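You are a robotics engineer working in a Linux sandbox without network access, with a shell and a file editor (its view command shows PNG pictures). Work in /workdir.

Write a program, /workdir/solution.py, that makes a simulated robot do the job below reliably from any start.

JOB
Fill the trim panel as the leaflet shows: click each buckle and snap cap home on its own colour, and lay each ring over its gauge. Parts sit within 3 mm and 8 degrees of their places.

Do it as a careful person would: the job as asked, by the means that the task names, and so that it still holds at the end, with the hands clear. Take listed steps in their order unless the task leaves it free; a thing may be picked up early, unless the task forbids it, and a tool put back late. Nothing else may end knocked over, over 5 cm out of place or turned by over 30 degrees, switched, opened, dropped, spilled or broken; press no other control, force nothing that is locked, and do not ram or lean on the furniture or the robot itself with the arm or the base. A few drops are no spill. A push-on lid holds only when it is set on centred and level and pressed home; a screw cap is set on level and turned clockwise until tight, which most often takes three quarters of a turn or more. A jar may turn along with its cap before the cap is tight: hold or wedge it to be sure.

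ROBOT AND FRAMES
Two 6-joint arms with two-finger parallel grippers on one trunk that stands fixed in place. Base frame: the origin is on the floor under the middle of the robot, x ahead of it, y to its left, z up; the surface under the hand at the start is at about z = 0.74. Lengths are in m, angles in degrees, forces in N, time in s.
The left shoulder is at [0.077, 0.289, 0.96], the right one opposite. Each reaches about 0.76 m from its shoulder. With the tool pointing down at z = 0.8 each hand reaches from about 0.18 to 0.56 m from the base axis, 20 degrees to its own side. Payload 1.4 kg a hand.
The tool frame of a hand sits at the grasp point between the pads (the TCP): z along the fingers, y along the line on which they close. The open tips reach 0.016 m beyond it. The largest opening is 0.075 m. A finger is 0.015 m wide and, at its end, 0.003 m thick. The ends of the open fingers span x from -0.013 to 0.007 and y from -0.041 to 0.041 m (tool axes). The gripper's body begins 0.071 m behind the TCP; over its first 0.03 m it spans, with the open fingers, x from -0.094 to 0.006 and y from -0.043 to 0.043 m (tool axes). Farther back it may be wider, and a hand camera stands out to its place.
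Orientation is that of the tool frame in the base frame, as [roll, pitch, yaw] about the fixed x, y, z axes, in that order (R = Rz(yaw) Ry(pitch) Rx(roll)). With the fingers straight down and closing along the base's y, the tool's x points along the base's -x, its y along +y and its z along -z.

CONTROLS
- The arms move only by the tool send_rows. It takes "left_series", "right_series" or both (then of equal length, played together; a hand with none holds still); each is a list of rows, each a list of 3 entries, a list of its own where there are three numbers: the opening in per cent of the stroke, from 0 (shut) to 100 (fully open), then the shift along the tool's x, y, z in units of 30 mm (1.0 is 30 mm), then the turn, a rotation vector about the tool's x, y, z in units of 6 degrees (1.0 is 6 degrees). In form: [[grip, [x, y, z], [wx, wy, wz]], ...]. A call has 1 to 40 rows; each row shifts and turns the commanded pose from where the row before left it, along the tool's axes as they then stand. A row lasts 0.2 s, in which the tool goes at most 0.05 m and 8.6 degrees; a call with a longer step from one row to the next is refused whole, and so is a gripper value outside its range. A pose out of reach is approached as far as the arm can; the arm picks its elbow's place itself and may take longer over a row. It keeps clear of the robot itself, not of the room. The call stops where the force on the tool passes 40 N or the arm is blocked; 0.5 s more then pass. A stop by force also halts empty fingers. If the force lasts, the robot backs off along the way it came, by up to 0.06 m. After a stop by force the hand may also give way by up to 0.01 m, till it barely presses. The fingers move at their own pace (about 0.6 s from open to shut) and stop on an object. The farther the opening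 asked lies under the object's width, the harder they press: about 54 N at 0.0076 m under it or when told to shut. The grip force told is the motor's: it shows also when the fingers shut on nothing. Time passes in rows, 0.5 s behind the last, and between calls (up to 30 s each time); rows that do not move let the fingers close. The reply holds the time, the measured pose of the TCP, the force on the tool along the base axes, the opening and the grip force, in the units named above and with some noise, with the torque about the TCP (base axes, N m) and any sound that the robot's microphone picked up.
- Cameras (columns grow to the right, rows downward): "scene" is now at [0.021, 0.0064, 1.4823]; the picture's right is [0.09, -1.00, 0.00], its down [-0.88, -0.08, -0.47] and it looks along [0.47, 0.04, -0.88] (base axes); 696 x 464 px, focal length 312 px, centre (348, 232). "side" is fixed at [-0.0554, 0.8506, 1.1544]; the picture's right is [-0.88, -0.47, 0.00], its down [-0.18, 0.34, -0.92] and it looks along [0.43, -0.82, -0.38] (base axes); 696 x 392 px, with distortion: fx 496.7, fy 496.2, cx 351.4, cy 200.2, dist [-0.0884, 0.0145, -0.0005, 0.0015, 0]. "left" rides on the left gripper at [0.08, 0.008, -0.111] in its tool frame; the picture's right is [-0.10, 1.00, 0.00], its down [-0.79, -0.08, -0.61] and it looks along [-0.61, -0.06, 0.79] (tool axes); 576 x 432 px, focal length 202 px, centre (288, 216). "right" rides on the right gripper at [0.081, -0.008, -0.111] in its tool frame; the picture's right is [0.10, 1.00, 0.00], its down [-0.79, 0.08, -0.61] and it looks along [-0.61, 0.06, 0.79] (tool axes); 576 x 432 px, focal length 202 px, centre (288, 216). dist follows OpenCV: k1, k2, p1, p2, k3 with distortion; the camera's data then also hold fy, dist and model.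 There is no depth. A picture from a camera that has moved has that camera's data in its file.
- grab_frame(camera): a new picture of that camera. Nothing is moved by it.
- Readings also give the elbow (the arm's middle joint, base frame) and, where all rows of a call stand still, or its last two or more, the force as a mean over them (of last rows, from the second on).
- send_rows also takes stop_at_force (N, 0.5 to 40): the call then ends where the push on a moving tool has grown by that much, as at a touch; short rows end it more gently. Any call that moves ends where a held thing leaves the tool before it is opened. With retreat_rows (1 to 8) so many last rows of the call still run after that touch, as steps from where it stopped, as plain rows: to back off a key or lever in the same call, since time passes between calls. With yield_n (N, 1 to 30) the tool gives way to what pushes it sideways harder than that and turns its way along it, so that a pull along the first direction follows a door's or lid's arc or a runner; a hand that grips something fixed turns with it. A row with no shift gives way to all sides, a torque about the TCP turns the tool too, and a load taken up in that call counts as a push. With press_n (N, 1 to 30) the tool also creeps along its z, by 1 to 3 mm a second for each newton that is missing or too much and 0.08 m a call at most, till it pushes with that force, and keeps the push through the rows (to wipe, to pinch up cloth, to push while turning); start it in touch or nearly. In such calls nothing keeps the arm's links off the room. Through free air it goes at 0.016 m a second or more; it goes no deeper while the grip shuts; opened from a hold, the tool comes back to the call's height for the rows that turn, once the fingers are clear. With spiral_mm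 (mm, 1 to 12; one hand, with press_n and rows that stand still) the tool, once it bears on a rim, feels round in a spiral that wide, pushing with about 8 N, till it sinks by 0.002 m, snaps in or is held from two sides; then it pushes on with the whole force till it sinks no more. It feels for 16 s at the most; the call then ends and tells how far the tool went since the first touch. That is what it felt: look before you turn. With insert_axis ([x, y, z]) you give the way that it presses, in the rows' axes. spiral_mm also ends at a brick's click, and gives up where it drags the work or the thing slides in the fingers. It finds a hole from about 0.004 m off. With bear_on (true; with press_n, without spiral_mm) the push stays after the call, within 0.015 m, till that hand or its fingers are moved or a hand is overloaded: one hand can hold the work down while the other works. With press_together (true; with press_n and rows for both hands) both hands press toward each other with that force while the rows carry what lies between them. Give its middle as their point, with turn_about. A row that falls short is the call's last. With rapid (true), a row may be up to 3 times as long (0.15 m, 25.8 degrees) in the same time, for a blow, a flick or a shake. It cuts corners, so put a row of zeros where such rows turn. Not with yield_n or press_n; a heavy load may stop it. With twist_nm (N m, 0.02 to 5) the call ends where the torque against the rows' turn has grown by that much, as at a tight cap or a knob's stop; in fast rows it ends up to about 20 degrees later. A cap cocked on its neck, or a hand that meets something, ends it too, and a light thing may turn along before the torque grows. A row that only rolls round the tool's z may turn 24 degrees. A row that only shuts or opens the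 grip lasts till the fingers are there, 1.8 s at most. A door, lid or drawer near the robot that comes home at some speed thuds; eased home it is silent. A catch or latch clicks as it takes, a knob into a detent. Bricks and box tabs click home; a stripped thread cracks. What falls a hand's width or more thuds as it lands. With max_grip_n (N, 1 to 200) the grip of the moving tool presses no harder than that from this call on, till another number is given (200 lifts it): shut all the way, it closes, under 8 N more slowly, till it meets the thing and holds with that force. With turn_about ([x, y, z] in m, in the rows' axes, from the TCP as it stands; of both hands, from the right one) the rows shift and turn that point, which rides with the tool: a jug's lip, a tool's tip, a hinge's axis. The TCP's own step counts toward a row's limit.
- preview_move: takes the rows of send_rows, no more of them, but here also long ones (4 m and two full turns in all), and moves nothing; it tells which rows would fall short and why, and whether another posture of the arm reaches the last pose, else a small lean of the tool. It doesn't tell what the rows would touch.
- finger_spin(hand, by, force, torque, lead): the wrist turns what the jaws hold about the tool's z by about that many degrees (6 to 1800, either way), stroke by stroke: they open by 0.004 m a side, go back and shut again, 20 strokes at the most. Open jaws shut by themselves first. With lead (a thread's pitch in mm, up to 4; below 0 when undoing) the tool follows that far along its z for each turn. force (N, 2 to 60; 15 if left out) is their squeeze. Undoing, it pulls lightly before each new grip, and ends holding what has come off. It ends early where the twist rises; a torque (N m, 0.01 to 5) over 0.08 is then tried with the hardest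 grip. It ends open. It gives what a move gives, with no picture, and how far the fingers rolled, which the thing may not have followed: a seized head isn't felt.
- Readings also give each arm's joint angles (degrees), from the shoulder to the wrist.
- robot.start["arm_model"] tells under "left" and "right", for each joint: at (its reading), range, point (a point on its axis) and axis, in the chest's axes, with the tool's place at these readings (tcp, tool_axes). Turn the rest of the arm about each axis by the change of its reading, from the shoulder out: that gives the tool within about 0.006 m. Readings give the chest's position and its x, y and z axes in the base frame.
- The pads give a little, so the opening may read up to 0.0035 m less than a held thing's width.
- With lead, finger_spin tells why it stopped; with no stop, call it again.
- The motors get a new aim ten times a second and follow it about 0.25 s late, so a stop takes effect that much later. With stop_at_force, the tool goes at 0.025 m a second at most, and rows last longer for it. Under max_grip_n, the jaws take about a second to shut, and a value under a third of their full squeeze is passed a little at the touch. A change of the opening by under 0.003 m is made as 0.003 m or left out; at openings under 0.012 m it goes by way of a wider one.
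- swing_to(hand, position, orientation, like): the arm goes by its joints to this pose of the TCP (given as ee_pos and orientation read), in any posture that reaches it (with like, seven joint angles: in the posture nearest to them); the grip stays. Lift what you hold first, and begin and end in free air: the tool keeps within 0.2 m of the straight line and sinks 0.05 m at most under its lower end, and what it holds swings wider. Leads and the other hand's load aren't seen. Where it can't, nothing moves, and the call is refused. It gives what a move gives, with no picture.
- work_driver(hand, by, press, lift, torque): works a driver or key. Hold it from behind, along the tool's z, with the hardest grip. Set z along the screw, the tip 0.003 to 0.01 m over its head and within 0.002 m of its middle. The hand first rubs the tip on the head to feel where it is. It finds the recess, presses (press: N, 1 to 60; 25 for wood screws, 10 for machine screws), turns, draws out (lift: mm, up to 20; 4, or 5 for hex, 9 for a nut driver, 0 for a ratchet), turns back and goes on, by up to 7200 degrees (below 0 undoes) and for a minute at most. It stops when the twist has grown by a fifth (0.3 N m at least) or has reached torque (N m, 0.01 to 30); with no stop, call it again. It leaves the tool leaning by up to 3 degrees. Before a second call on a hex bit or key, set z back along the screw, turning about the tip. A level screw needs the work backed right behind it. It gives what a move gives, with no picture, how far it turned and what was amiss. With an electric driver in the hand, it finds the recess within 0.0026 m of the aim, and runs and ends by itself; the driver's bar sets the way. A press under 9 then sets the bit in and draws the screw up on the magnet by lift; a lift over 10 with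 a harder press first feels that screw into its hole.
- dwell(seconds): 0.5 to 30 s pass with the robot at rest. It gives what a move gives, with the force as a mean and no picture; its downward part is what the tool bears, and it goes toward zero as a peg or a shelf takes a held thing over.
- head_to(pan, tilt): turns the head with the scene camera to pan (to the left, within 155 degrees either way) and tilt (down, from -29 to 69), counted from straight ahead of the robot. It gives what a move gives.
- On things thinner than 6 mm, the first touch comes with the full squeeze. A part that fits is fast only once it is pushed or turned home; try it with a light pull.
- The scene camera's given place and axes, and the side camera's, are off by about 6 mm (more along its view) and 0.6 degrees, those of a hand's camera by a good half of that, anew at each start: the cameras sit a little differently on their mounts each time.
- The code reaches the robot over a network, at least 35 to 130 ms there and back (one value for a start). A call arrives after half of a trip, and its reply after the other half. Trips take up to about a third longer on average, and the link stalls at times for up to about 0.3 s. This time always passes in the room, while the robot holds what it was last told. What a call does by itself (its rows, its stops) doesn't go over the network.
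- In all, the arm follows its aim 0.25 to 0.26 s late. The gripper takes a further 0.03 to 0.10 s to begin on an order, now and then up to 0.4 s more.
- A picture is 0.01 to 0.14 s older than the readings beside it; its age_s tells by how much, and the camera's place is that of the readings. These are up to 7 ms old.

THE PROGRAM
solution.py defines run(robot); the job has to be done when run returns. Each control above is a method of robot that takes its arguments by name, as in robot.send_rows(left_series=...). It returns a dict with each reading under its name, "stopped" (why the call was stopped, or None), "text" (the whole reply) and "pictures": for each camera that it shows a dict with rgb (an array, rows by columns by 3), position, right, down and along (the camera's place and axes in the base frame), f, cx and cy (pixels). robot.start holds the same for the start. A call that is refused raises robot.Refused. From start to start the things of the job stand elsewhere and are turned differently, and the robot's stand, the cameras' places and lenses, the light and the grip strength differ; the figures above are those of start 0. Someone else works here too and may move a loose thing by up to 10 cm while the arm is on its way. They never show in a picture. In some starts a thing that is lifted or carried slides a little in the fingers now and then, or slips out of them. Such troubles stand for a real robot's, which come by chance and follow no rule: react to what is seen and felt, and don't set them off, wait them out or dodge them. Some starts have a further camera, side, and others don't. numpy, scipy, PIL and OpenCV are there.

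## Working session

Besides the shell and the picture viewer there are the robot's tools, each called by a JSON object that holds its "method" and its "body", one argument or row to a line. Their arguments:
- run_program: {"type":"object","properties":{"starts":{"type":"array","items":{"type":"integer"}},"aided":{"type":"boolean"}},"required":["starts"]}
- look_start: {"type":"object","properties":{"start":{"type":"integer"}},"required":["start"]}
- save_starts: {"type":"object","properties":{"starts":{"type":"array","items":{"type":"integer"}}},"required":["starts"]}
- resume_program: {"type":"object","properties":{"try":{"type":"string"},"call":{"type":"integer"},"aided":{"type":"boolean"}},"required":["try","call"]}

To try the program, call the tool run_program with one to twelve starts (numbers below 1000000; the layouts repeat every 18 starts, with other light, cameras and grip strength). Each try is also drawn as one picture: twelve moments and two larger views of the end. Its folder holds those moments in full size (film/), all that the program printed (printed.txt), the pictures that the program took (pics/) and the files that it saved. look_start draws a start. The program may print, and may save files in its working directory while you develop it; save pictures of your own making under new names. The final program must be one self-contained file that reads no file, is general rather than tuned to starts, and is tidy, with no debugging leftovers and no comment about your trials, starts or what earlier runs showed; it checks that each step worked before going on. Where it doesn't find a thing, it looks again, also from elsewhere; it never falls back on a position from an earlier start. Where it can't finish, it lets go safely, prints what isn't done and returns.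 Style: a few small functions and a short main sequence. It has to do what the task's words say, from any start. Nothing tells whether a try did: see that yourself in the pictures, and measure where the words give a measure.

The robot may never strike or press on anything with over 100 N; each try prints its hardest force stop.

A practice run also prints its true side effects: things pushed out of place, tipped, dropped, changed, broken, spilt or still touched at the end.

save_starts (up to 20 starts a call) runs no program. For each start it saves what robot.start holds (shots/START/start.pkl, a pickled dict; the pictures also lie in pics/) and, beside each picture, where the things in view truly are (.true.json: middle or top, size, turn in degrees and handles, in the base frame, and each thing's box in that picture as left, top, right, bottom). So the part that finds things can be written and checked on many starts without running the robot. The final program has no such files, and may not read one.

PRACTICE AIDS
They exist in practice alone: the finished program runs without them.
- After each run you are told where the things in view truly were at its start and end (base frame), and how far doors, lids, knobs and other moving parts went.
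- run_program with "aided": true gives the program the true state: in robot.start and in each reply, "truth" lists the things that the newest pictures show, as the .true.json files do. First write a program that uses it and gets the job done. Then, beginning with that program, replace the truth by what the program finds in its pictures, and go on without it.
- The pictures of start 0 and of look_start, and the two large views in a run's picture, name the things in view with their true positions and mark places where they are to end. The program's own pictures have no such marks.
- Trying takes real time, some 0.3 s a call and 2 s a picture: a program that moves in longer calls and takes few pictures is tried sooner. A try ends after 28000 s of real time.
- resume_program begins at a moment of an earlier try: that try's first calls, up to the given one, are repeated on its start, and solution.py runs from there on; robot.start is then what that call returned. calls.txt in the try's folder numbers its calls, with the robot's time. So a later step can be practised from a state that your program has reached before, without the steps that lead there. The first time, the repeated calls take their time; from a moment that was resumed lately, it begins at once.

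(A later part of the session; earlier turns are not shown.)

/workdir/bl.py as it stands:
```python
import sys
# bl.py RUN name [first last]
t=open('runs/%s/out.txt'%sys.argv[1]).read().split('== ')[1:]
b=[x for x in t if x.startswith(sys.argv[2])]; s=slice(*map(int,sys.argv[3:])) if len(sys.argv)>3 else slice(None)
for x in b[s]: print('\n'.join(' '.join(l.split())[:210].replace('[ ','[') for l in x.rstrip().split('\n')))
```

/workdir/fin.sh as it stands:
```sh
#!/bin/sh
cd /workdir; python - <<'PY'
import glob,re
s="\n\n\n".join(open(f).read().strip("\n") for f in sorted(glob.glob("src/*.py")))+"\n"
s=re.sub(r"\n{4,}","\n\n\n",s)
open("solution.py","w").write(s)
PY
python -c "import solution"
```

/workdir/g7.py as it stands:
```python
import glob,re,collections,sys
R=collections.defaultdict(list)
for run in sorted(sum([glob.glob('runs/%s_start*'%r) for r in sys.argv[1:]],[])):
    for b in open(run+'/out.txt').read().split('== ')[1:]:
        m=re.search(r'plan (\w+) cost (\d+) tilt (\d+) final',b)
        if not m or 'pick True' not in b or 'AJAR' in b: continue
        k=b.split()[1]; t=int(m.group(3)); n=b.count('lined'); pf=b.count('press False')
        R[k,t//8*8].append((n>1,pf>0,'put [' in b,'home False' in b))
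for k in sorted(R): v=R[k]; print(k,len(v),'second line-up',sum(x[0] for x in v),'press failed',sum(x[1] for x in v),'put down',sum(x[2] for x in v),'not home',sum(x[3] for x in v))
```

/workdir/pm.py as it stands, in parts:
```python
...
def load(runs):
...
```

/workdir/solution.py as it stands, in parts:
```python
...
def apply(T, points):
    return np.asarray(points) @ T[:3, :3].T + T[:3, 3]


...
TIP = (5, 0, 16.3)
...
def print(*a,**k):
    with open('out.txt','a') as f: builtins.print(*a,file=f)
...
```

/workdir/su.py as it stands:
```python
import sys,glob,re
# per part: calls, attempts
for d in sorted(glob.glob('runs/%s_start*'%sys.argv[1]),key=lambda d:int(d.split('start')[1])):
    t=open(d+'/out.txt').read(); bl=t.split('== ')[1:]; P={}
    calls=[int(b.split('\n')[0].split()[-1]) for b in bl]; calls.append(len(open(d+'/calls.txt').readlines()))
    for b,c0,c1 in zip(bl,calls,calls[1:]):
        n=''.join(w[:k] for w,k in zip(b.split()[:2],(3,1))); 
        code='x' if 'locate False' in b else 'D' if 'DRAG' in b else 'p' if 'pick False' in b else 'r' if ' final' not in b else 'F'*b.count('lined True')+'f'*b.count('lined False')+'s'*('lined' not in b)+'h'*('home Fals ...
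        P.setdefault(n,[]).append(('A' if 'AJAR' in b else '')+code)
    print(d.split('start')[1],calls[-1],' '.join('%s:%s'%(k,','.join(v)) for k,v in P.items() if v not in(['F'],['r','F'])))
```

{"method": "run_program", "body": {
  "starts": [168,170,181,182,185,186,189,193,195,196],
  "aided": true
}}

```text
start 168: the program ran to its end; ended at 1540 s after 1013 calls; force stops 0; side effects: none; picture: runs/055_start168/film.png
truly, at the start (base frame, m): round ring middle [0.536, -0.417, 0.757], turned -101.0 degrees; d-shaped ring middle [0.471, -0.315, 0.757], turned -101.0 degrees; square ring middle [0.633, -0.346, 0.757], turned -101.0 degrees; triangle ring middle [0.458, -0.402, 0.757], turned -101.0 degrees; oval ring middle [0.552, -0.33, 0.757], turned -101.0 degrees; buckle tongue middle [0.548, 0.309, 0.746], turned -87.0 degrees; buckle tongue middle [0.429, 0.223, 0.746], turned -90.0 degrees; buckle tongue middle [0.677, 0.219, 0.746], turned -62.0 degrees; buckle tongue middle [0.676, 0.352, 0.746], turned -120.0 degrees; buckle tongue middle [0.465, 0.282, 0.746], turned -93.0 degrees; buckle tongue middle [0.547, 0.25, 0.746], turned -87.0 degrees; snap cap middle [0.457, -0.149, 0.745], turned 93.0 degrees; snap cap middle [0.404, -0.182, 0.745], turned -70.0 degrees; snap cap middle [0.444, -0.066, 0.745], turned 127.0 degrees; snap cap middle [0.432, 0.088, 0.745], turned 56.0 degrees; snap cap middle [0.439, 0.039, 0.745], turned -40.0 degrees
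truly, at the end (base frame, m): round ring middle [0.672, 0.11, 0.751], turned -25.0 degrees; d-shaped ring middle [0.673, 0.029, 0.751], turned -89.0 degrees; square ring middle [0.672, -0.05, 0.751], turned -90.0 degrees; triangle ring middle [0.677, -0.13, 0.751], turned -90.0 degrees; oval ring middle [0.672, -0.21, 0.751], turned -89.0 degrees; buckle tongue middle [0.512, 0.115, 0.754], turned -90.0 degrees; buckle tongue middle [0.512, 0.049, 0.754], turned -90.0 degrees; buckle tongue middle [0.512, -0.017, 0.754], turned -90.0 degrees; buckle tongue middle [0.512, -0.083, 0.754], turned -90.0 degrees; buckle tongue middle [0.512, -0.149, 0.754], turned -90.0 degrees; buckle tongue middle [0.512, -0.215, 0.754], turned -90.0 degrees; snap cap middle [0.613, 0.049, 0.756], turned -42.0 degrees; snap cap middle [0.613, -0.017, 0.756], turned 128.0 degrees; snap cap middle [0.613, -0.083, 0.756], turned 26.0 degrees; snap cap middle [0.613, -0.149, 0.756], turned -70.0 degrees; snap cap middle [0.613, -0.215, 0.756], turned 28.0 degrees
All parts are in their places.

start 170: the program ran to its end; ended at 1504 s after 1009 calls; force stops 0; side effects: none; picture: runs/055_start170/film.png
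truly, at the start (base frame, m): round ring middle [0.598, -0.441, 0.757], turned -103.0 degrees; d-shaped ring middle [0.538, -0.336, 0.757], turned -103.0 degrees; square ring middle [0.699, -0.375, 0.757], turned -103.0 degrees; triangle ring middle [0.522, -0.423, 0.757], turned -103.0 degrees; oval ring middle [0.619, -0.356, 0.757], turned -103.0 degrees; buckle tongue middle [0.548, 0.334, 0.746], turned -75.0 degrees; buckle tongue middle [0.435, 0.211, 0.746], turned -92.0 degrees; buckle tongue middle [0.747, 0.212, 0.746], turned -110.0 degrees; buckle tongue middle [0.655, 0.278, 0.746], turned -83.0 degrees; buckle tongue middle [0.447, 0.352, 0.746], turned -70.0 degrees; buckle tongue middle [0.565, 0.244, 0.746], turned -92.0 degrees; snap cap middle [0.409, -0.093, 0.745], turned -91.0 degrees; snap cap middle [0.423, -0.146, 0.745], turned -140.0 degrees; snap cap middle [0.423, -0.226, 0.745], turned -70.0 degrees; snap cap middle [0.445, 0.102, 0.745], turned 164.0 degrees; snap cap middle [0.404, 0.106, 0.745], turned 89.0 degrees
truly, at the end (base frame, m): round ring middle [0.673, 0.11, 0.751], turned -28.0 degrees; d-shaped ring middle [0.672, 0.03, 0.751], turned -90.0 degrees; square ring middle [0.672, -0.05, 0.751], turned -89.0 degrees; triangle ring middle [0.677, -0.13, 0.751], turned -90.0 degrees; oval ring middle [0.672, -0.21, 0.751], turned -90.0 degrees; buckle tongue middle [0.512, 0.115, 0.754], turned -90.0 degrees; buckle tongue middle [0.512, 0.049, 0.754], turned -90.0 degrees; buckle tongue middle [0.512, -0.017, 0.754], turned -90.0 degrees; buckle tongue middle [0.512, -0.083, 0.754], turned -90.0 degrees; buckle tongue middle [0.512, -0.149, 0.754], turned -90.0 degrees; buckle tongue middle [0.512, -0.215, 0.754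], turned -90.0 degrees; snap cap middle [0.613, 0.115, 0.756], turned -61.0 degrees; snap cap middle [0.613, 0.049, 0.756], turned -125.0 degrees; snap cap middle [0.613, -0.017, 0.756], turned -55.0 degrees; snap cap middle [0.613, -0.083, 0.756], turned 132.0 degrees; snap cap middle [0.613, -0.149, 0.756], turned 59.0 degrees
All parts are in their places.

start 181: the program ran to its end; ended at 1593 s after 1057 calls; force stops 0; side effects: none; picture: runs/055_start181/film.png
truly, at the start (base frame, m): round ring middle [0.561, -0.463, 0.757], turned -81.0 degrees; d-shaped ring middle [0.465, -0.389, 0.757], turned -81.0 degrees; square ring middle [0.629, -0.363, 0.757], turned -81.0 degrees; triangle ring middle [0.483, -0.475, 0.757], turned -81.0 degrees; oval ring middle [0.547, -0.376, 0.757], turned -81.0 degrees; buckle tongue middle [0.497, 0.284, 0.746], turned -79.0 degrees; buckle tongue middle [0.41, 0.157, 0.746], turned -104.0 degrees; buckle tongue middle [0.689, 0.185, 0.746], turned -113.0 degrees; buckle tongue middle [0.69, 0.27, 0.746], turned -117.0 degrees; buckle tongue middle [0.405, 0.27, 0.746], turned -57.0 degrees; buckle tongue middle [0.492, 0.161, 0.746], turned -70.0 degrees; snap cap middle [0.37, 0.017, 0.745], turned 36.0 degrees; snap cap middle [0.468, 0.414, 0.745], turned 123.0 degrees; snap cap middle [0.381, -0.548, 0.745], turned -143.0 degrees; snap cap middle [0.334, 0.236, 0.745], turned 174.0 degrees; snap cap middle [0.703, -0.005, 0.745], turned -117.0 degrees
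truly, at the end (base frame, m): round ring middle [0.623, 0.06, 0.751], turned -5.0 degrees; d-shaped ring middle [0.622, -0.02, 0.751], turned -89.0 degrees; square ring middle [0.623, -0.1, 0.751], turned -90.0 degrees; triangle ring middle [0.62, -0.176, 0.751], turned 30.0 degrees; oval ring middle [0.622, -0.261, 0.751], turned -90.0 degrees; buckle tongue middle [0.462, 0.065, 0.754], turned -90.0 degrees; buckle tongue middle [0.462, -0.001, 0.754], turned -90.0 degrees; buckle tongue middle [0.462, -0.067, 0.754], turned -90.0 degrees; buckle tongue middle [0.462, -0.133, 0.754], turned -90.0 degrees; buckle tongue middle [0.462, -0.199, 0.754], turned -90.0 degrees; buckle tongue middle [0.462, -0.265, 0.754], turned -90.0 degrees; snap cap middle [0.563, 0.065, 0.756], turned 50.0 degrees; snap cap middle [0.563, -0.001, 0.756], turned 76.0 degrees; snap cap middle [0.563, -0.067, 0.756], turned -70.0 degrees; snap cap middle [0.563, -0.133, 0.756], turned 96.0 degrees; snap cap middle [0.563, -0.199, 0.756], turned -102.0 degrees
All parts are in their places.

start 182: the program ran to its end; ended at 1223 s after 836 calls; force stops 0; side effects: none; picture: runs/055_start182/film.png
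truly, at the start (base frame, m): round ring middle [0.499, -0.438, 0.757], turned -75.0 degrees; d-shaped ring middle [0.397, -0.375, 0.757], turned -75.0 degrees; square ring middle [0.556, -0.331, 0.757], turned -75.0 degrees; triangle ring middle [0.423, -0.458, 0.757], turned -75.0 degrees; oval ring middle [0.476, -0.353, 0.757], turned -75.0 degrees; buckle tongue middle [0.397, 0.302, 0.746], turned -109.0 degrees; buckle tongue middle [0.291, 0.222, 0.746], turned -104.0 degrees; buckle tongue middle [0.567, 0.214, 0.746], turned -85.0 degrees; buckle tongue middle [0.478, 0.258, 0.746], turned -86.0 degrees; buckle tongue middle [0.298, 0.288, 0.746], turned -67.0 degrees; buckle tongue middle [0.385, 0.238, 0.746], turned -96.0 degrees; snap cap middle [0.27, 0.047, 0.745], turned -133.0 degrees; snap cap middle [0.491, 0.192, 0.745], turned -66.0 degrees; snap cap middle [0.276, -0.075, 0.745], turned 84.0 degrees; snap cap middle [0.275, 0.137, 0.745], turned -128.0 degrees; snap cap middle [0.278, -0.19, 0.745], turned -6.0 degrees
truly, at the end (base frame, m): round ring middle [0.522, 0.109, 0.751], turned -15.0 degrees; d-shaped ring middle [0.522, 0.03, 0.751], turned -90.0 degrees; square ring middle [0.522, -0.05, 0.751], turned 0.0 degrees; triangle ring middle [0.527, -0.13, 0.751], turned -90.0 degrees; oval ring middle [0.522, -0.21, 0.751], turned -89.0 degrees; buckle tongue middle [0.362, 0.115, 0.754], turned -90.0 degrees; buckle tongue middle [0.362, 0.049, 0.754], turned -90.0 degrees; buckle tongue middle [0.362, -0.017, 0.754], turned -90.0 degrees; buckle tongue middle [0.362, -0.083, 0.754], turned -90.0 degrees; buckle tongue middle [0.362, -0.149, 0.754], turned -90.0 degrees; buckle tongue middle [0.362, -0.215, 0.754], turned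 -90.0 degrees; snap cap middle [0.463, 0.115, 0.756], turned -103.0 degrees; snap cap middle [0.463, 0.049, 0.756], turned -95.0 degrees; snap cap middle [0.463, -0.017, 0.756], turned 55.0 degrees; snap cap middle [0.463, -0.083, 0.756], turned -159.0 degrees; snap cap middle [0.463, -0.149, 0.756], turned -51.0 degrees
All parts are in their places.

start 185: the program ran to its end; ended at 1414 s after 938 calls; force stops 0; side effects: none; picture: runs/055_start185/film.png
truly, at the start (base frame, m): round ring middle [0.574, -0.466, 0.757], turned -84.0 degrees; d-shaped ring middle [0.483, -0.388, 0.757], turned -84.0 degrees; square ring middle [0.647, -0.37, 0.757], turned -84.0 degrees; triangle ring middle [0.496, -0.475, 0.757], turned -84.0 degrees; oval ring middle [0.565, -0.379, 0.757], turned -84.0 degrees; buckle tongue middle [0.488, 0.306, 0.746], turned -83.0 degrees; buckle tongue middle [0.395, 0.234, 0.746], turned -94.0 degrees; buckle tongue middle [0.598, 0.221, 0.746], turned -117.0 degrees; buckle tongue middle [0.562, 0.347, 0.746], turned -83.0 degrees; buckle tongue middle [0.407, 0.366, 0.746], turned -97.0 degrees; buckle tongue middle [0.504, 0.227, 0.746], turned -94.0 degrees; snap cap middle [0.396, -0.176, 0.745], turned -96.0 degrees; snap cap middle [0.422, 0.292, 0.745], turned -53.0 degrees; snap cap middle [0.705, -0.267, 0.745], turned -97.0 degrees; snap cap middle [0.366, 0.111, 0.745], turned 88.0 degrees; snap cap middle [0.365, 0.148, 0.745], turned 178.0 degrees
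truly, at the end (base frame, m): round ring middle [0.622, 0.11, 0.751], turned 6.0 degrees; d-shaped ring middle [0.622, 0.03, 0.751], turned -90.0 degrees; square ring middle [0.622, -0.05, 0.751], turned -89.0 degrees; triangle ring middle [0.626, -0.13, 0.751], turned -90.0 degrees; oval ring middle [0.622, -0.21, 0.751], turned -90.0 degrees; buckle tongue middle [0.462, 0.115, 0.754], turned -90.0 degrees; buckle tongue middle [0.462, 0.049, 0.754], turned -90.0 degrees; buckle tongue middle [0.462, -0.017, 0.754], turned -90.0 degrees; buckle tongue middle [0.462, -0.083, 0.754], turned -90.0 degrees; buckle tongue middle [0.462, -0.149, 0.754], turned -90.0 degrees; buckle tongue middle [0.462, -0.215, 0.754], turned -90.0 degrees; snap cap middle [0.563, 0.115, 0.756], turned -50.0 degrees; snap cap middle [0.563, 0.049, 0.756], turned -83.0 degrees; snap cap middle [0.563, -0.017, 0.756], turned -69.0 degrees; snap cap middle [0.563, -0.083, 0.756], turned 58.0 degrees; snap cap middle [0.563, -0.149, 0.756], turned 132.0 degrees
All parts are in their places.

start 186: the program ran to its end; ended at 1635 s after 1116 calls; force stops 0; side effects: none; picture: runs/055_start186/film.png
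truly, at the start (base frame, m): round ring middle [0.536, -0.417, 0.757], turned -101.0 degrees; d-shaped ring middle [0.471, -0.315, 0.757], turned -101.0 degrees; square ring middle [0.633, -0.346, 0.757], turned -101.0 degrees; triangle ring middle [0.458, -0.402, 0.757], turned -101.0 degrees; oval ring middle [0.552, -0.33, 0.757], turned -101.0 degrees; buckle tongue middle [0.548, 0.309, 0.746], turned -87.0 degrees; buckle tongue middle [0.429, 0.223, 0.746], turned -90.0 degrees; buckle tongue middle [0.677, 0.219, 0.746], turned -62.0 degrees; buckle tongue middle [0.676, 0.352, 0.746], turned -120.0 degrees; buckle tongue middle [0.465, 0.282, 0.746], turned -93.0 degrees; buckle tongue middle [0.547, 0.25, 0.746], turned -87.0 degrees; snap cap middle [0.457, -0.149, 0.745], turned 93.0 degrees; snap cap middle [0.404, -0.182, 0.745], turned -70.0 degrees; snap cap middle [0.444, -0.066, 0.745], turned 127.0 degrees; snap cap middle [0.432, 0.088, 0.745], turned 56.0 degrees; snap cap middle [0.439, 0.039, 0.745], turned -40.0 degrees
truly, at the end (base frame, m): round ring middle [0.672, 0.11, 0.751], turned -25.0 degrees; d-shaped ring middle [0.672, 0.03, 0.751], turned -89.0 degrees; square ring middle [0.672, -0.05, 0.751], turned -90.0 degrees; triangle ring middle [0.676, -0.13, 0.751], turned -90.0 degrees; oval ring middle [0.673, -0.21, 0.751], turned -90.0 degrees; buckle tongue middle [0.512, 0.115, 0.754], turned -90.0 degrees; buckle tongue middle [0.512, 0.049, 0.754], turned -90.0 degrees; buckle tongue middle [0.512, -0.017, 0.754], turned -90.0 degrees; buckle tongue middle [0.512, -0.083, 0.754], turned -90.0 degrees; buckle tongue middle [0.512, -0.149, 0.754], turned -90.0 degrees; buckle tongue middle [0.512, -0.215, 0.754], turned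 -90.0 degrees; snap cap middle [0.613, 0.115, 0.756], turned 128.0 degrees; snap cap middle [0.613, 0.049, 0.756], turned -41.0 degrees; snap cap middle [0.613, -0.017, 0.756], turned 127.0 degrees; snap cap middle [0.613, -0.083, 0.756], turned 26.0 degrees; snap cap middle [0.613, -0.149, 0.756], turned -64.0 degrees
All parts are in their places.

start 189: the program ran to its end; ended at 1514 s after 1017 calls; force stops 0; side effects: none; picture: runs/055_start189/film.png
truly, at the start (base frame, m): round ring middle [0.529, -0.491, 0.757], turned -110.0 degrees; d-shaped ring middle [0.48, -0.38, 0.757], turned -110.0 degrees; square ring middle [0.636, -0.436, 0.757], turned -110.0 degrees; triangle ring middle [0.455, -0.465, 0.757], turned -110.0 degrees; oval ring middle [0.558, -0.408, 0.757], turned -110.0 degrees; buckle tongue middle [0.559, 0.247, 0.746], turned -68.0 degrees; buckle tongue middle [0.467, 0.203, 0.746], turned -105.0 degrees; buckle tongue middle [0.619, 0.178, 0.746], turned -112.0 degrees; buckle tongue middle [0.712, 0.183, 0.746], turned -93.0 degrees; buckle tongue middle [0.449, 0.287, 0.746], turned -88.0 degrees; buckle tongue middle [0.547, 0.185, 0.746], turned -93.0 degrees; snap cap middle [0.438, 0.018, 0.745], turned 46.0 degrees; snap cap middle [0.587, 0.392, 0.745], turned -171.0 degrees; snap cap middle [0.437, -0.191, 0.745], turned 89.0 degrees; snap cap middle [0.426, -0.05, 0.745], turned 67.0 degrees; snap cap middle [0.418, 0.118, 0.745], turned 81.0 degrees
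truly, at the end (base frame, m): round ring middle [0.672, 0.06, 0.751], turned -34.0 degrees; d-shaped ring middle [0.672, -0.02, 0.751], turned -90.0 degrees; square ring middle [0.671, -0.101, 0.751], turned -90.0 degrees; triangle ring middle [0.677, -0.181, 0.751], turned -91.0 degrees; oval ring middle [0.671, -0.26, 0.751], turned -90.0 degrees; buckle tongue middle [0.512, 0.065, 0.754], turned -90.0 degrees; buckle tongue middle [0.512, -0.001, 0.754], turned -90.0 degrees; buckle tongue middle [0.512, -0.067, 0.754], turned -90.0 degrees; buckle tongue middle [0.512, -0.133, 0.754], turned -90.0 degrees; buckle tongue middle [0.512, -0.199, 0.754], turned -90.0 degrees; buckle tongue middle [0.512, -0.265, 0.754], turned -90.0 degrees; snap cap middle [0.613, 0.065, 0.756], turned 47.0 degrees; snap cap middle [0.613, -0.001, 0.756], turned 142.0 degrees; snap cap middle [0.613, -0.067, 0.756], turned 89.0 degrees; snap cap middle [0.613, -0.133, 0.756], turned 51.0 degrees; snap cap middle [0.613, -0.199, 0.756], turned 49.0 degrees
All parts are in their places.

start 193: the program ran to its end; ended at 1900 s after 1238 calls; force stops 1, the hardest at 40 N; side effects: none; picture: runs/055_start193/film.png
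truly, at the start (base frame, m): round ring middle [0.641, -0.458, 0.757], turned -91.0 degrees; d-shaped ring middle [0.56, -0.368, 0.757], turned -91.0 degrees; square ring middle [0.725, -0.371, 0.757], turned -91.0 degrees; triangle ring middle [0.562, -0.456, 0.757], turned -91.0 degrees; oval ring middle [0.642, -0.37, 0.757], turned -91.0 degrees; buckle tongue middle [0.546, 0.346, 0.746], turned -101.0 degrees; buckle tongue middle [0.448, 0.246, 0.746], turned -100.0 degrees; buckle tongue middle [0.724, 0.191, 0.746], turned -100.0 degrees; buckle tongue middle [0.627, 0.361, 0.746], turned -85.0 degrees; buckle tongue middle [0.431, 0.352, 0.746], turned -87.0 degrees; buckle tongue middle [0.612, 0.234, 0.746], turned -100.0 degrees; snap cap middle [0.455, -0.344, 0.745], turned 48.0 degrees; snap cap middle [0.397, -0.103, 0.745], turned 92.0 degrees; snap cap middle [0.758, -0.124, 0.745], turned -60.0 degrees; snap cap middle [0.545, -0.29, 0.745], turned 156.0 degrees; snap cap middle [0.435, -0.24, 0.745], turned 73.0 degrees
truly, at the end (base frame, m): round ring middle [0.671, 0.11, 0.751], turned -15.0 degrees; d-shaped ring middle [0.672, 0.029, 0.751], turned -90.0 degrees; square ring middle [0.672, -0.05, 0.751], turned -90.0 degrees; triangle ring middle [0.677, -0.131, 0.751], turned -90.0 degrees; oval ring middle [0.672, -0.21, 0.751], turned -90.0 degrees; buckle tongue middle [0.512, 0.115, 0.754], turned -90.0 degrees; buckle tongue middle [0.512, 0.049, 0.754], turned -90.0 degrees; buckle tongue middle [0.512, -0.017, 0.754], turned -90.0 degrees; buckle tongue middle [0.512, -0.083, 0.754], turned -90.0 degrees; buckle tongue middle [0.512, -0.149, 0.754], turned -90.0 degrees; buckle tongue middle [0.512, -0.215, 0.754], turned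 -90.0 degrees; snap cap middle [0.613, 0.115, 0.756], turned 107.0 degrees; snap cap middle [0.613, 0.049, 0.756], turned 108.0 degrees; snap cap middle [0.613, -0.017, 0.756], turned -44.0 degrees; snap cap middle [0.613, -0.083, 0.756], turned 112.0 degrees; snap cap middle [0.613, -0.149, 0.756], turned 74.0 degrees
All parts are in their places.

start 195: the program ran to its end; ended at 1800 s after 1176 calls; force stops 0; side effects: none; picture: runs/055_start195/film.png
truly, at the start (base frame, m): round ring middle [0.644, -0.362, 0.757], turned -58.0 degrees; d-shaped ring middle [0.527, -0.331, 0.757], turned -58.0 degrees; square ring middle [0.668, -0.244, 0.757], turned -58.0 degrees; triangle ring middle [0.577, -0.404, 0.757], turned -58.0 degrees; oval ring middle [0.597, -0.287, 0.757], turned -58.0 degrees; buckle tongue middle [0.548, 0.393, 0.746], turned -90.0 degrees; buckle tongue middle [0.473, 0.342, 0.746], turned -83.0 degrees; buckle tongue middle [0.672, 0.341, 0.746], turned -87.0 degrees; buckle tongue middle [0.719, 0.418, 0.746], turned -116.0 degrees; buckle tongue middle [0.466, 0.463, 0.746], turned -80.0 degrees; buckle tongue middle [0.547, 0.335, 0.746], turned -93.0 degrees; snap cap middle [0.438, -0.131, 0.745], turned 168.0 degrees; snap cap middle [0.442, 0.154, 0.745], turned 53.0 degrees; snap cap middle [0.419, -0.186, 0.745], turned 38.0 degrees; snap cap middle [0.448, 0.217, 0.745], turned -123.0 degrees; snap cap middle [0.752, 0.255, 0.745], turned -110.0 degrees
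truly, at the end (base frame, m): round ring middle [0.673, 0.21, 0.751], turned 3.0 degrees; d-shaped ring middle [0.672, 0.13, 0.751], turned -88.0 degrees; square ring middle [0.672, 0.049, 0.751], turned 2.0 degrees; triangle ring middle [0.669, -0.026, 0.751], turned 30.0 degrees; oval ring middle [0.672, -0.11, 0.751], turned -90.0 degrees; buckle tongue middle [0.512, 0.215, 0.754], turned -90.0 degrees; buckle tongue middle [0.512, 0.149, 0.754], turned -90.0 degrees; buckle tongue middle [0.512, 0.083, 0.754], turned -90.0 degrees; buckle tongue middle [0.512, 0.017, 0.754], turned -90.0 degrees; buckle tongue middle [0.512, -0.049, 0.754], turned -90.0 degrees; buckle tongue middle [0.512, -0.115, 0.754], turned -90.0 degrees; snap cap middle [0.613, 0.215, 0.756], turned -162.0 degrees; snap cap middle [0.613, 0.149, 0.756], turned 54.0 degrees; snap cap middle [0.613, 0.083, 0.756], turned 85.0 degrees; snap cap middle [0.613, 0.017, 0.756], turned -138.0 degrees; snap cap middle [0.613, -0.049, 0.756], turned -155.0 degrees
All parts are in their places.

start 196: the program ran to its end; ended at 1503 s after 1002 calls; force stops 0; side effects: none; picture: runs/055_start196/film.png
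truly, at the start (base frame, m): round ring middle [0.572, -0.318, 0.757], turned -92.0 degrees; d-shaped ring middle [0.492, -0.227, 0.757], turned -92.0 degrees; square ring middle [0.658, -0.232, 0.757], turned -92.0 degrees; triangle ring middle [0.493, -0.315, 0.757], turned -92.0 degrees; oval ring middle [0.575, -0.23, 0.757], turned -92.0 degrees; buckle tongue middle [0.513, 0.469, 0.746], turned -96.0 degrees; buckle tongue middle [0.383, 0.381, 0.746], turned -85.0 degrees; buckle tongue middle [0.685, 0.396, 0.746], turned -87.0 degrees; buckle tongue middle [0.613, 0.46, 0.746], turned -115.0 degrees; buckle tongue middle [0.394, 0.499, 0.746], turned -60.0 degrees; buckle tongue middle [0.528, 0.396, 0.746], turned -85.0 degrees; snap cap middle [0.376, -0.011, 0.745], turned -126.0 degrees; snap cap middle [0.364, 0.294, 0.745], turned -102.0 degrees; snap cap middle [0.406, -0.118, 0.745], turned -164.0 degrees; snap cap middle [0.373, 0.099, 0.745], turned -86.0 degrees; snap cap middle [0.39, 0.193, 0.745], turned -25.0 degrees
truly, at the end (base frame, m): round ring middle [0.622, 0.259, 0.751], turned -2.0 degrees; d-shaped ring middle [0.622, 0.18, 0.751], turned -89.0 degrees; square ring middle [0.622, 0.099, 0.751], turned 0.0 degrees; triangle ring middle [0.626, 0.02, 0.751], turned -89.0 degrees; oval ring middle [0.621, -0.061, 0.751], turned -91.0 degrees; buckle tongue middle [0.462, 0.265, 0.754], turned -90.0 degrees; buckle tongue middle [0.462, 0.199, 0.754], turned -90.0 degrees; buckle tongue middle [0.462, 0.133, 0.754], turned -90.0 degrees; buckle tongue middle [0.462, 0.067, 0.754], turned -90.0 degrees; buckle tongue middle [0.462, 0.001, 0.754], turned -90.0 degrees; buckle tongue middle [0.462, -0.065, 0.754], turned -90.0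 degrees; snap cap middle [0.563, 0.265, 0.756], turned -103.0 degrees; snap cap middle [0.563, 0.199, 0.756], turned -117.0 degrees; snap cap middle [0.563, 0.133, 0.756], turned -179.0 degrees; snap cap middle [0.563, 0.067, 0.756], turned -86.0 degrees; snap cap middle [0.563, 0.001, 0.756], turned -40.0 degrees
All parts are in their places.
```

```bash
cd /workdir; python su.py 055 | sed 's/ [a-z]*b:F!*//g'; python g7.py 055 | grep buckle; awk '/^==/{h=$0} /STOPPED.*force/{print h; print}' runs/055_start193/out.txt | cut -c1-160; python bl.py 055_start193 "red cap" | cut -c1-170 | tail -32
```

```text
168 1013 whib:r,F!! greb:p,F!! blab:r,FF!!!! yelb:r,F!! yelc:F! redc:F! whic:F!
170 1009 whib:r,F!! blab:r,F!!! yelb:r,F!!! redc:F! blac:F!
181 1057 whib:r,p,F! greb:r,F! blab:r,F!!! yelb:r,F!!!!!!!! bluc:D,D,r,F
182 836 whib:r,F!! blab:r,F! yelb:r,F!!
185 938 blab:r,p,F!! yelb:r,F!!
186 1116 whib:r,F!! greb:r,F! blab:r,FF! yelb:r,F!! grec:F! blac:F!
189 1017 greb:r,F!! blab:r,F!!! yelb:r,F!! grec:F! redc:F! whic:D,D,D,r,F
193 1238 whib:r,F!! greb:p,r,F!! blab:r,F!! yelb:r,F! redc:D,D,D,D,D,D,r,F! Dr:r,Fh,x,x,x
195 1176 whib:r,p,F! greb:D,r,F!!! redc:F! bluc:D,D,r,F! whic:F! trir:Fh
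196 1002 whib:r,F!! ovar:Fh
('buckle', 0) 21 second line-up 2 press failed 0 put down 0 not home 0
('buckle', 8) 18 second line-up 0 press failed 0 put down 0 not home 0
('buckle', 16) 15 second line-up 0 press failed 1 put down 0 not home 0
('buckle', 24) 5 second line-up 0 press failed 0 put down 0 not home 0
('buckle', 32) 1 second line-up 0 press failed 0 put down 0 not home 0
== red cap call 575
    STOPPED 591 stopped in row 3 (right hand): the force on the tool passed its limit at 40 N (the readings are from after the
plan right cost 968 tilt 50 DRAG
dragged from [177.8 -147.2 -8. -0. ] 89:15/100 90:14/100 91:14/100 [180.3 -130.3 -1.3] [193. -195.6 2.7]
red cap call 575
locate True [180.7 -175.3 -8. -0. ] 92:96/100,100,100 77/31/15 61/32
plan right cost 929 tilt 50 DRAG
STOPPED 591 stopped in row 3 (right hand): the force on the tool passed its limit at 40 N (the readings are from after the
dragged from [180.9 -175. -8. -0. ] 93:14/100 94:7/100 95:7/92 96:6/96 [183.7 -160.5 0. ] [187.2 -193.7 -3.9]
red cap call 597
locate True [183.2 -204.6 -8. -0. ] 97:92/100,100,100 79/31/15 61/23
plan right cost 908 tilt 50 DRAG
dragged from [182.5 -204.4 -8. -0. ] 98:2/100 99:0/100 100:0/100 [198.2 -207.9 0.3] [175.9 -212.7 3.7]
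red cap call 621
locate True [166.4 -207.4 -8. -0. ] 101:90/100,100 76/32 62
plan right cost 159 tilt 50 DRAG
dragged from [165.9 -206.7 -8. 0. ] 102:7/100 103:7/100 104:9/100 105:9/100 [169.3 -191.8 -4.8] [170.4 -210.5 -4. ]
red cap call 643
locate True [165.4 -220.4 -8. 0. ] 106:94/100,100,100 69/33/15 62/18
plan right cost 150 tilt 50 DRAG
dragged from [165.1 -219.6 -8. -0. ] 107:2/100 108:0/100 109:0/100 110:0/100 [180.6 -222.3 -0.1] [149.3 -228.8 2.2]
red cap call 810
locate True [138.9 -225.1 -8. -0. ] 135:94/100,100 79/30 65
plan right cost 19 tilt 48 [-161. -40. -8. 30.]
pick True w 18.3/19.5 [-0.2 0. 1.1 0. -0.1 0. ] 136:26/100 137:27/92 138:32/100 139:29/96
put [-149.6 -35.3 50.9 -150.4]
red cap call 840
locate True [-160. -42.9 -8. -0. ] 140:90/100,100 83/30 79
plan right cost 4 tilt 36 final
pick True w 18.3/19.5 [0.1 0. 0.4 0. 0.2 0. ] 141:86/100 142:75/100 143:72/100
lined True w 18.3 slip [-1. 0.1 -0.6 0.1 -0.5 0. ] q2 40 aim [-0. 0.1 0. 0.2 -0.3 -0. ] 144:93/95 145:94/95 146:93/95 T[615, -16, 772] y-44.0 t1
lower [0.9 0.7 0.5 0.2 -0.5 0. ] tip 7.7
STOPPED 877 stopped in row 4 (right hand): the arm was blocked; the commanded pose is now the measured one
press True 3 [1.4 0.5 -0.1 0.2 -0.5 0. ] tip 7.1
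```

```bash
cd /workdir; python - <<'EOF'
from solution import *
_,L,M=pickle.load(open('runs/055_start193/log.pkl','rb'))
for m in M:
    if 578<=m['call']<=594 or 612<=m['call']<=618:
        r=m['reply']; print(m['call'],m['n'],'tip',apply(m['pose'],TIP),'q',m['q'],'aim-q',m['aim']-m['q'],'F',r['right_wrist_force'],'S' if r['stopped'] else '')
print([m['reply']['stopped'] for m in M if m['call']==591])
EOF
python bl.py 055_start193 "D ring" | cut -c1-170
```

```text
578 1 tip [  67.1 -186.6   50.2] q [ 6.  58.1 46.4 37.4 -0.6 -1.8] aim-q [-0.3  1.7 -1.5 -0.8  0.8 -0.6] F [-12.0, -0.4, 0.6] 
580 13 tip [ 195.1 -161.4   46.4] q [ 12.1  75.7  40.8  -2.2   3.9 -89.1] aim-q [ 0.4  1.5 -1.3 -1.5  0.8 -1.1] F [-13.0, -3.7, 3.7] 
581 1 tip [ 194.9 -161.7   41.6] q [ 12.   76.3  40.7  -2.7   4.  -89.5] aim-q [ 0.1  1.8 -1.2 -1.   0.7 -0.7] F [-10.6, -2.1, 3.6] 
583 1 tip [ 193.5 -158.6   36.3] q [ 12.4  76.9  40.8  -3.    3.9 -89.5] aim-q [ 0.4  1.8  0.9 -1.   0.1 -0.6] F [2.0, -0.3, 2.4] 
584 2 tip [ 186.4 -160.9    8.2] q [ 12.3  79.3  41.   -3.4   4.  -89.4] aim-q [ 0.1  1.6  0.7 -0.6  0.6 -0.2] F [-0.2, -0.4, 3.0] 
586 2 tip [ 185.2 -160.1    5.8] q [ 12.3  79.1  41.2  -3.    3.5 -89.4] aim-q [ 0.   0.2 -0.4 -0.   0.  -0. ] F [-0.9, -0.3, 0.3] 
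588 2 tip [ 185.2 -160.     6. ] q [ 12.3  79.1  41.2  -3.    3.5 -89.4] aim-q [-0.  -0.  -0.3 -0.3 -0.  -0. ] F [-1.7, -0.2, 0.0] 
589 2 tip [ 185.6 -160.5    6.3] q [ 12.3  79.1  41.1  -3.3   3.5 -89.4] aim-q [ 0.  -0.1 -0.3 -0.   0.   0. ] F [-1.9, -1.9, -0.2] 
591 2 tip [ 183.7 -160.5    0. ] q [ 12.2  79.8  41.   -3.3   3.4 -89.3] aim-q [ 0.1  2.  -0.1 -0.   0.1 -0.1] F [0.1, 0.0, 2.1] S
592 13 tip [ 187.2 -193.7   -3.9] q [  8.5  79.5  42.1  -3.9  -0.  -90.7] aim-q [-0.3 -2.2  1.2 -0.5 -0.3 -0.8] F [11.3, 2.7, -5.6] 
593 3 tip [ 196.5 -192.3   30.3] q [  8.6  76.5  42.3  -3.8   0.1 -90.7] aim-q [-0.1 -2.6 -0.5 -0.  -0.1 -0. ] F [-1.6, -0.7, -3.9] 
594 2 tip [ 203.2 -190.4   59.3] q [  8.7  74.2  42.2  -3.8   0.1 -90.7] aim-q [-0.1 -2.4 -0.2 -0.  -0.  -0. ] F [4.4, 0.5, -3.3] 
612 2 tip [ 197.9 -207.8    1.5] q [  5.5  80.3  40.9  -4.3  -7.2 -96. ] aim-q [ 0.   2.5 -0.4  0.6 -0.  -0. ] F [-7.5, -0.4, 5.9] 
613 2 tip [ 197.8 -207.9    0.3] q [  5.5  80.5  40.7  -4.6  -7.2 -96. ] aim-q [ 0.   2.5 -0.2  0.9 -0.  -0. ] F [-6.0, -0.9, 6.3] 
614 1 tip [ 198.4 -207.5    1.2] q [  5.5  80.5  40.8  -5.   -7.2 -96. ] aim-q [-0.   2.6 -0.3  1.3  0.  -0. ] F [-7.9, -1.6, 6.4] 
615 2 tip [ 198.2 -207.9    0.3] q [  5.5  80.6  40.8  -5.   -7.2 -96. ] aim-q [ 0.   2.6 -0.2  1.3 -0.  -0. ] F [-6.7, -1.4, 6.4] 
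616 10 tip [ 175.9 -212.7    3.7] q [  5.2  74.5  54.  -12.9  -7.4 -95.9] aim-q [-0.4 -1.6  0.8  0.5 -0.7 -0.2] F [10.6, 2.5, -5.7] 
617 3 tip [ 185.4 -211.8   38.4] q [  5.3  71.6  54.  -12.9  -7.3 -95.9] aim-q [-0.1 -2.  -0.3 -0.1 -0.1  0. ] F [3.2, -0.4, -4.0] 
618 2 tip [ 191.1 -210.4   63.6] q [  5.5  69.5  53.9 -12.8  -7.3 -95.9] aim-q [-0.1 -2.  -0.2 -0.  -0.  -0. ] F [4.2, -0.6, -4.7] 
['stopped in row 3 (right hand): the force on the tool passed its limit at 40 N (the readings are from after the stop); the commanded pose is now the measured one']
D ring call 986
locate True [-34.2 -318.2 6.5 -0.6] 161:94/90,69,69,69,93 52/52/38 62/49/40
plan right cost 22 tilt 12 [-173. -160. -8. -30.]
pick True w 46.8/46.3 [1.1 0. 0.8 0. -0.2 0. ] 162:96/97 163:97/94
put [-157.1 -148. 53.3 149.2]
D ring call 1010
locate True [-169.1 -157.2 -8. -29.8] 164:27/84,68,35,34,86 66/66/38 72/57/24
plan left cost 15 tilt 42 final
pick True w 46.0/46.7 [-1.1 0.2 -2.3 0.1 0.3 -0. ] 165:79/82 166:49/86 167:36/78
lined True w 46.0 slip [-1.2 -0. -0.4 0.5 0.1 0.6] q2 28 aim [-0.3 -0.3 -0. 1. -0.7 -0.1] 168:88/84 169:82/80 170:85/84 171:83/86 172:79/79 T[676, 28, 770] y-90.0 t3
lower [0.3 -0.4 -0.3 0.9 -0.7 -0.1] tip 0.8
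home False None 173 T[672, 29, 751] y-90.0 t0
D ring call 1067
locate False [62. -326. -8. 0.] 174:86/60,65,60,61 39/39/21 40/36/27
D ring call 1075
locate False [46. -320. 6.5 180. ] 175:89/64,63,67,57 36/20/18 38/35/30
D ring call 1083
home True [0. 0. 0. 0. 0. 0.] 177 T[672, 29, 751] y-90.0 t0
locate False [76. 80. 0. 0.] 176:92/56,46 177:93/ 21/18/18 22/18
```

```bash
cd /workdir && ./fin.sh && wc -l solution.py && grep -n "print\|open(\|truth\|pickle\|import " solution.py; awk 'length>120' solution.py | wc -l; ls runs | tail -5
```

```text
1272 solution.py
6:from collections import namedtuple
7:from contextlib import suppress
9:import cv2
10:import numpy as np
11:from numpy.linalg import LinAlgError, inv, norm, solve
12:from scipy.linalg import block_diag
1272:    print("Not done: " + ", ".join(missing) if missing else "All parts are in their places.")
27
055_start186
055_start189
055_start193
055_start195
055_start196
```

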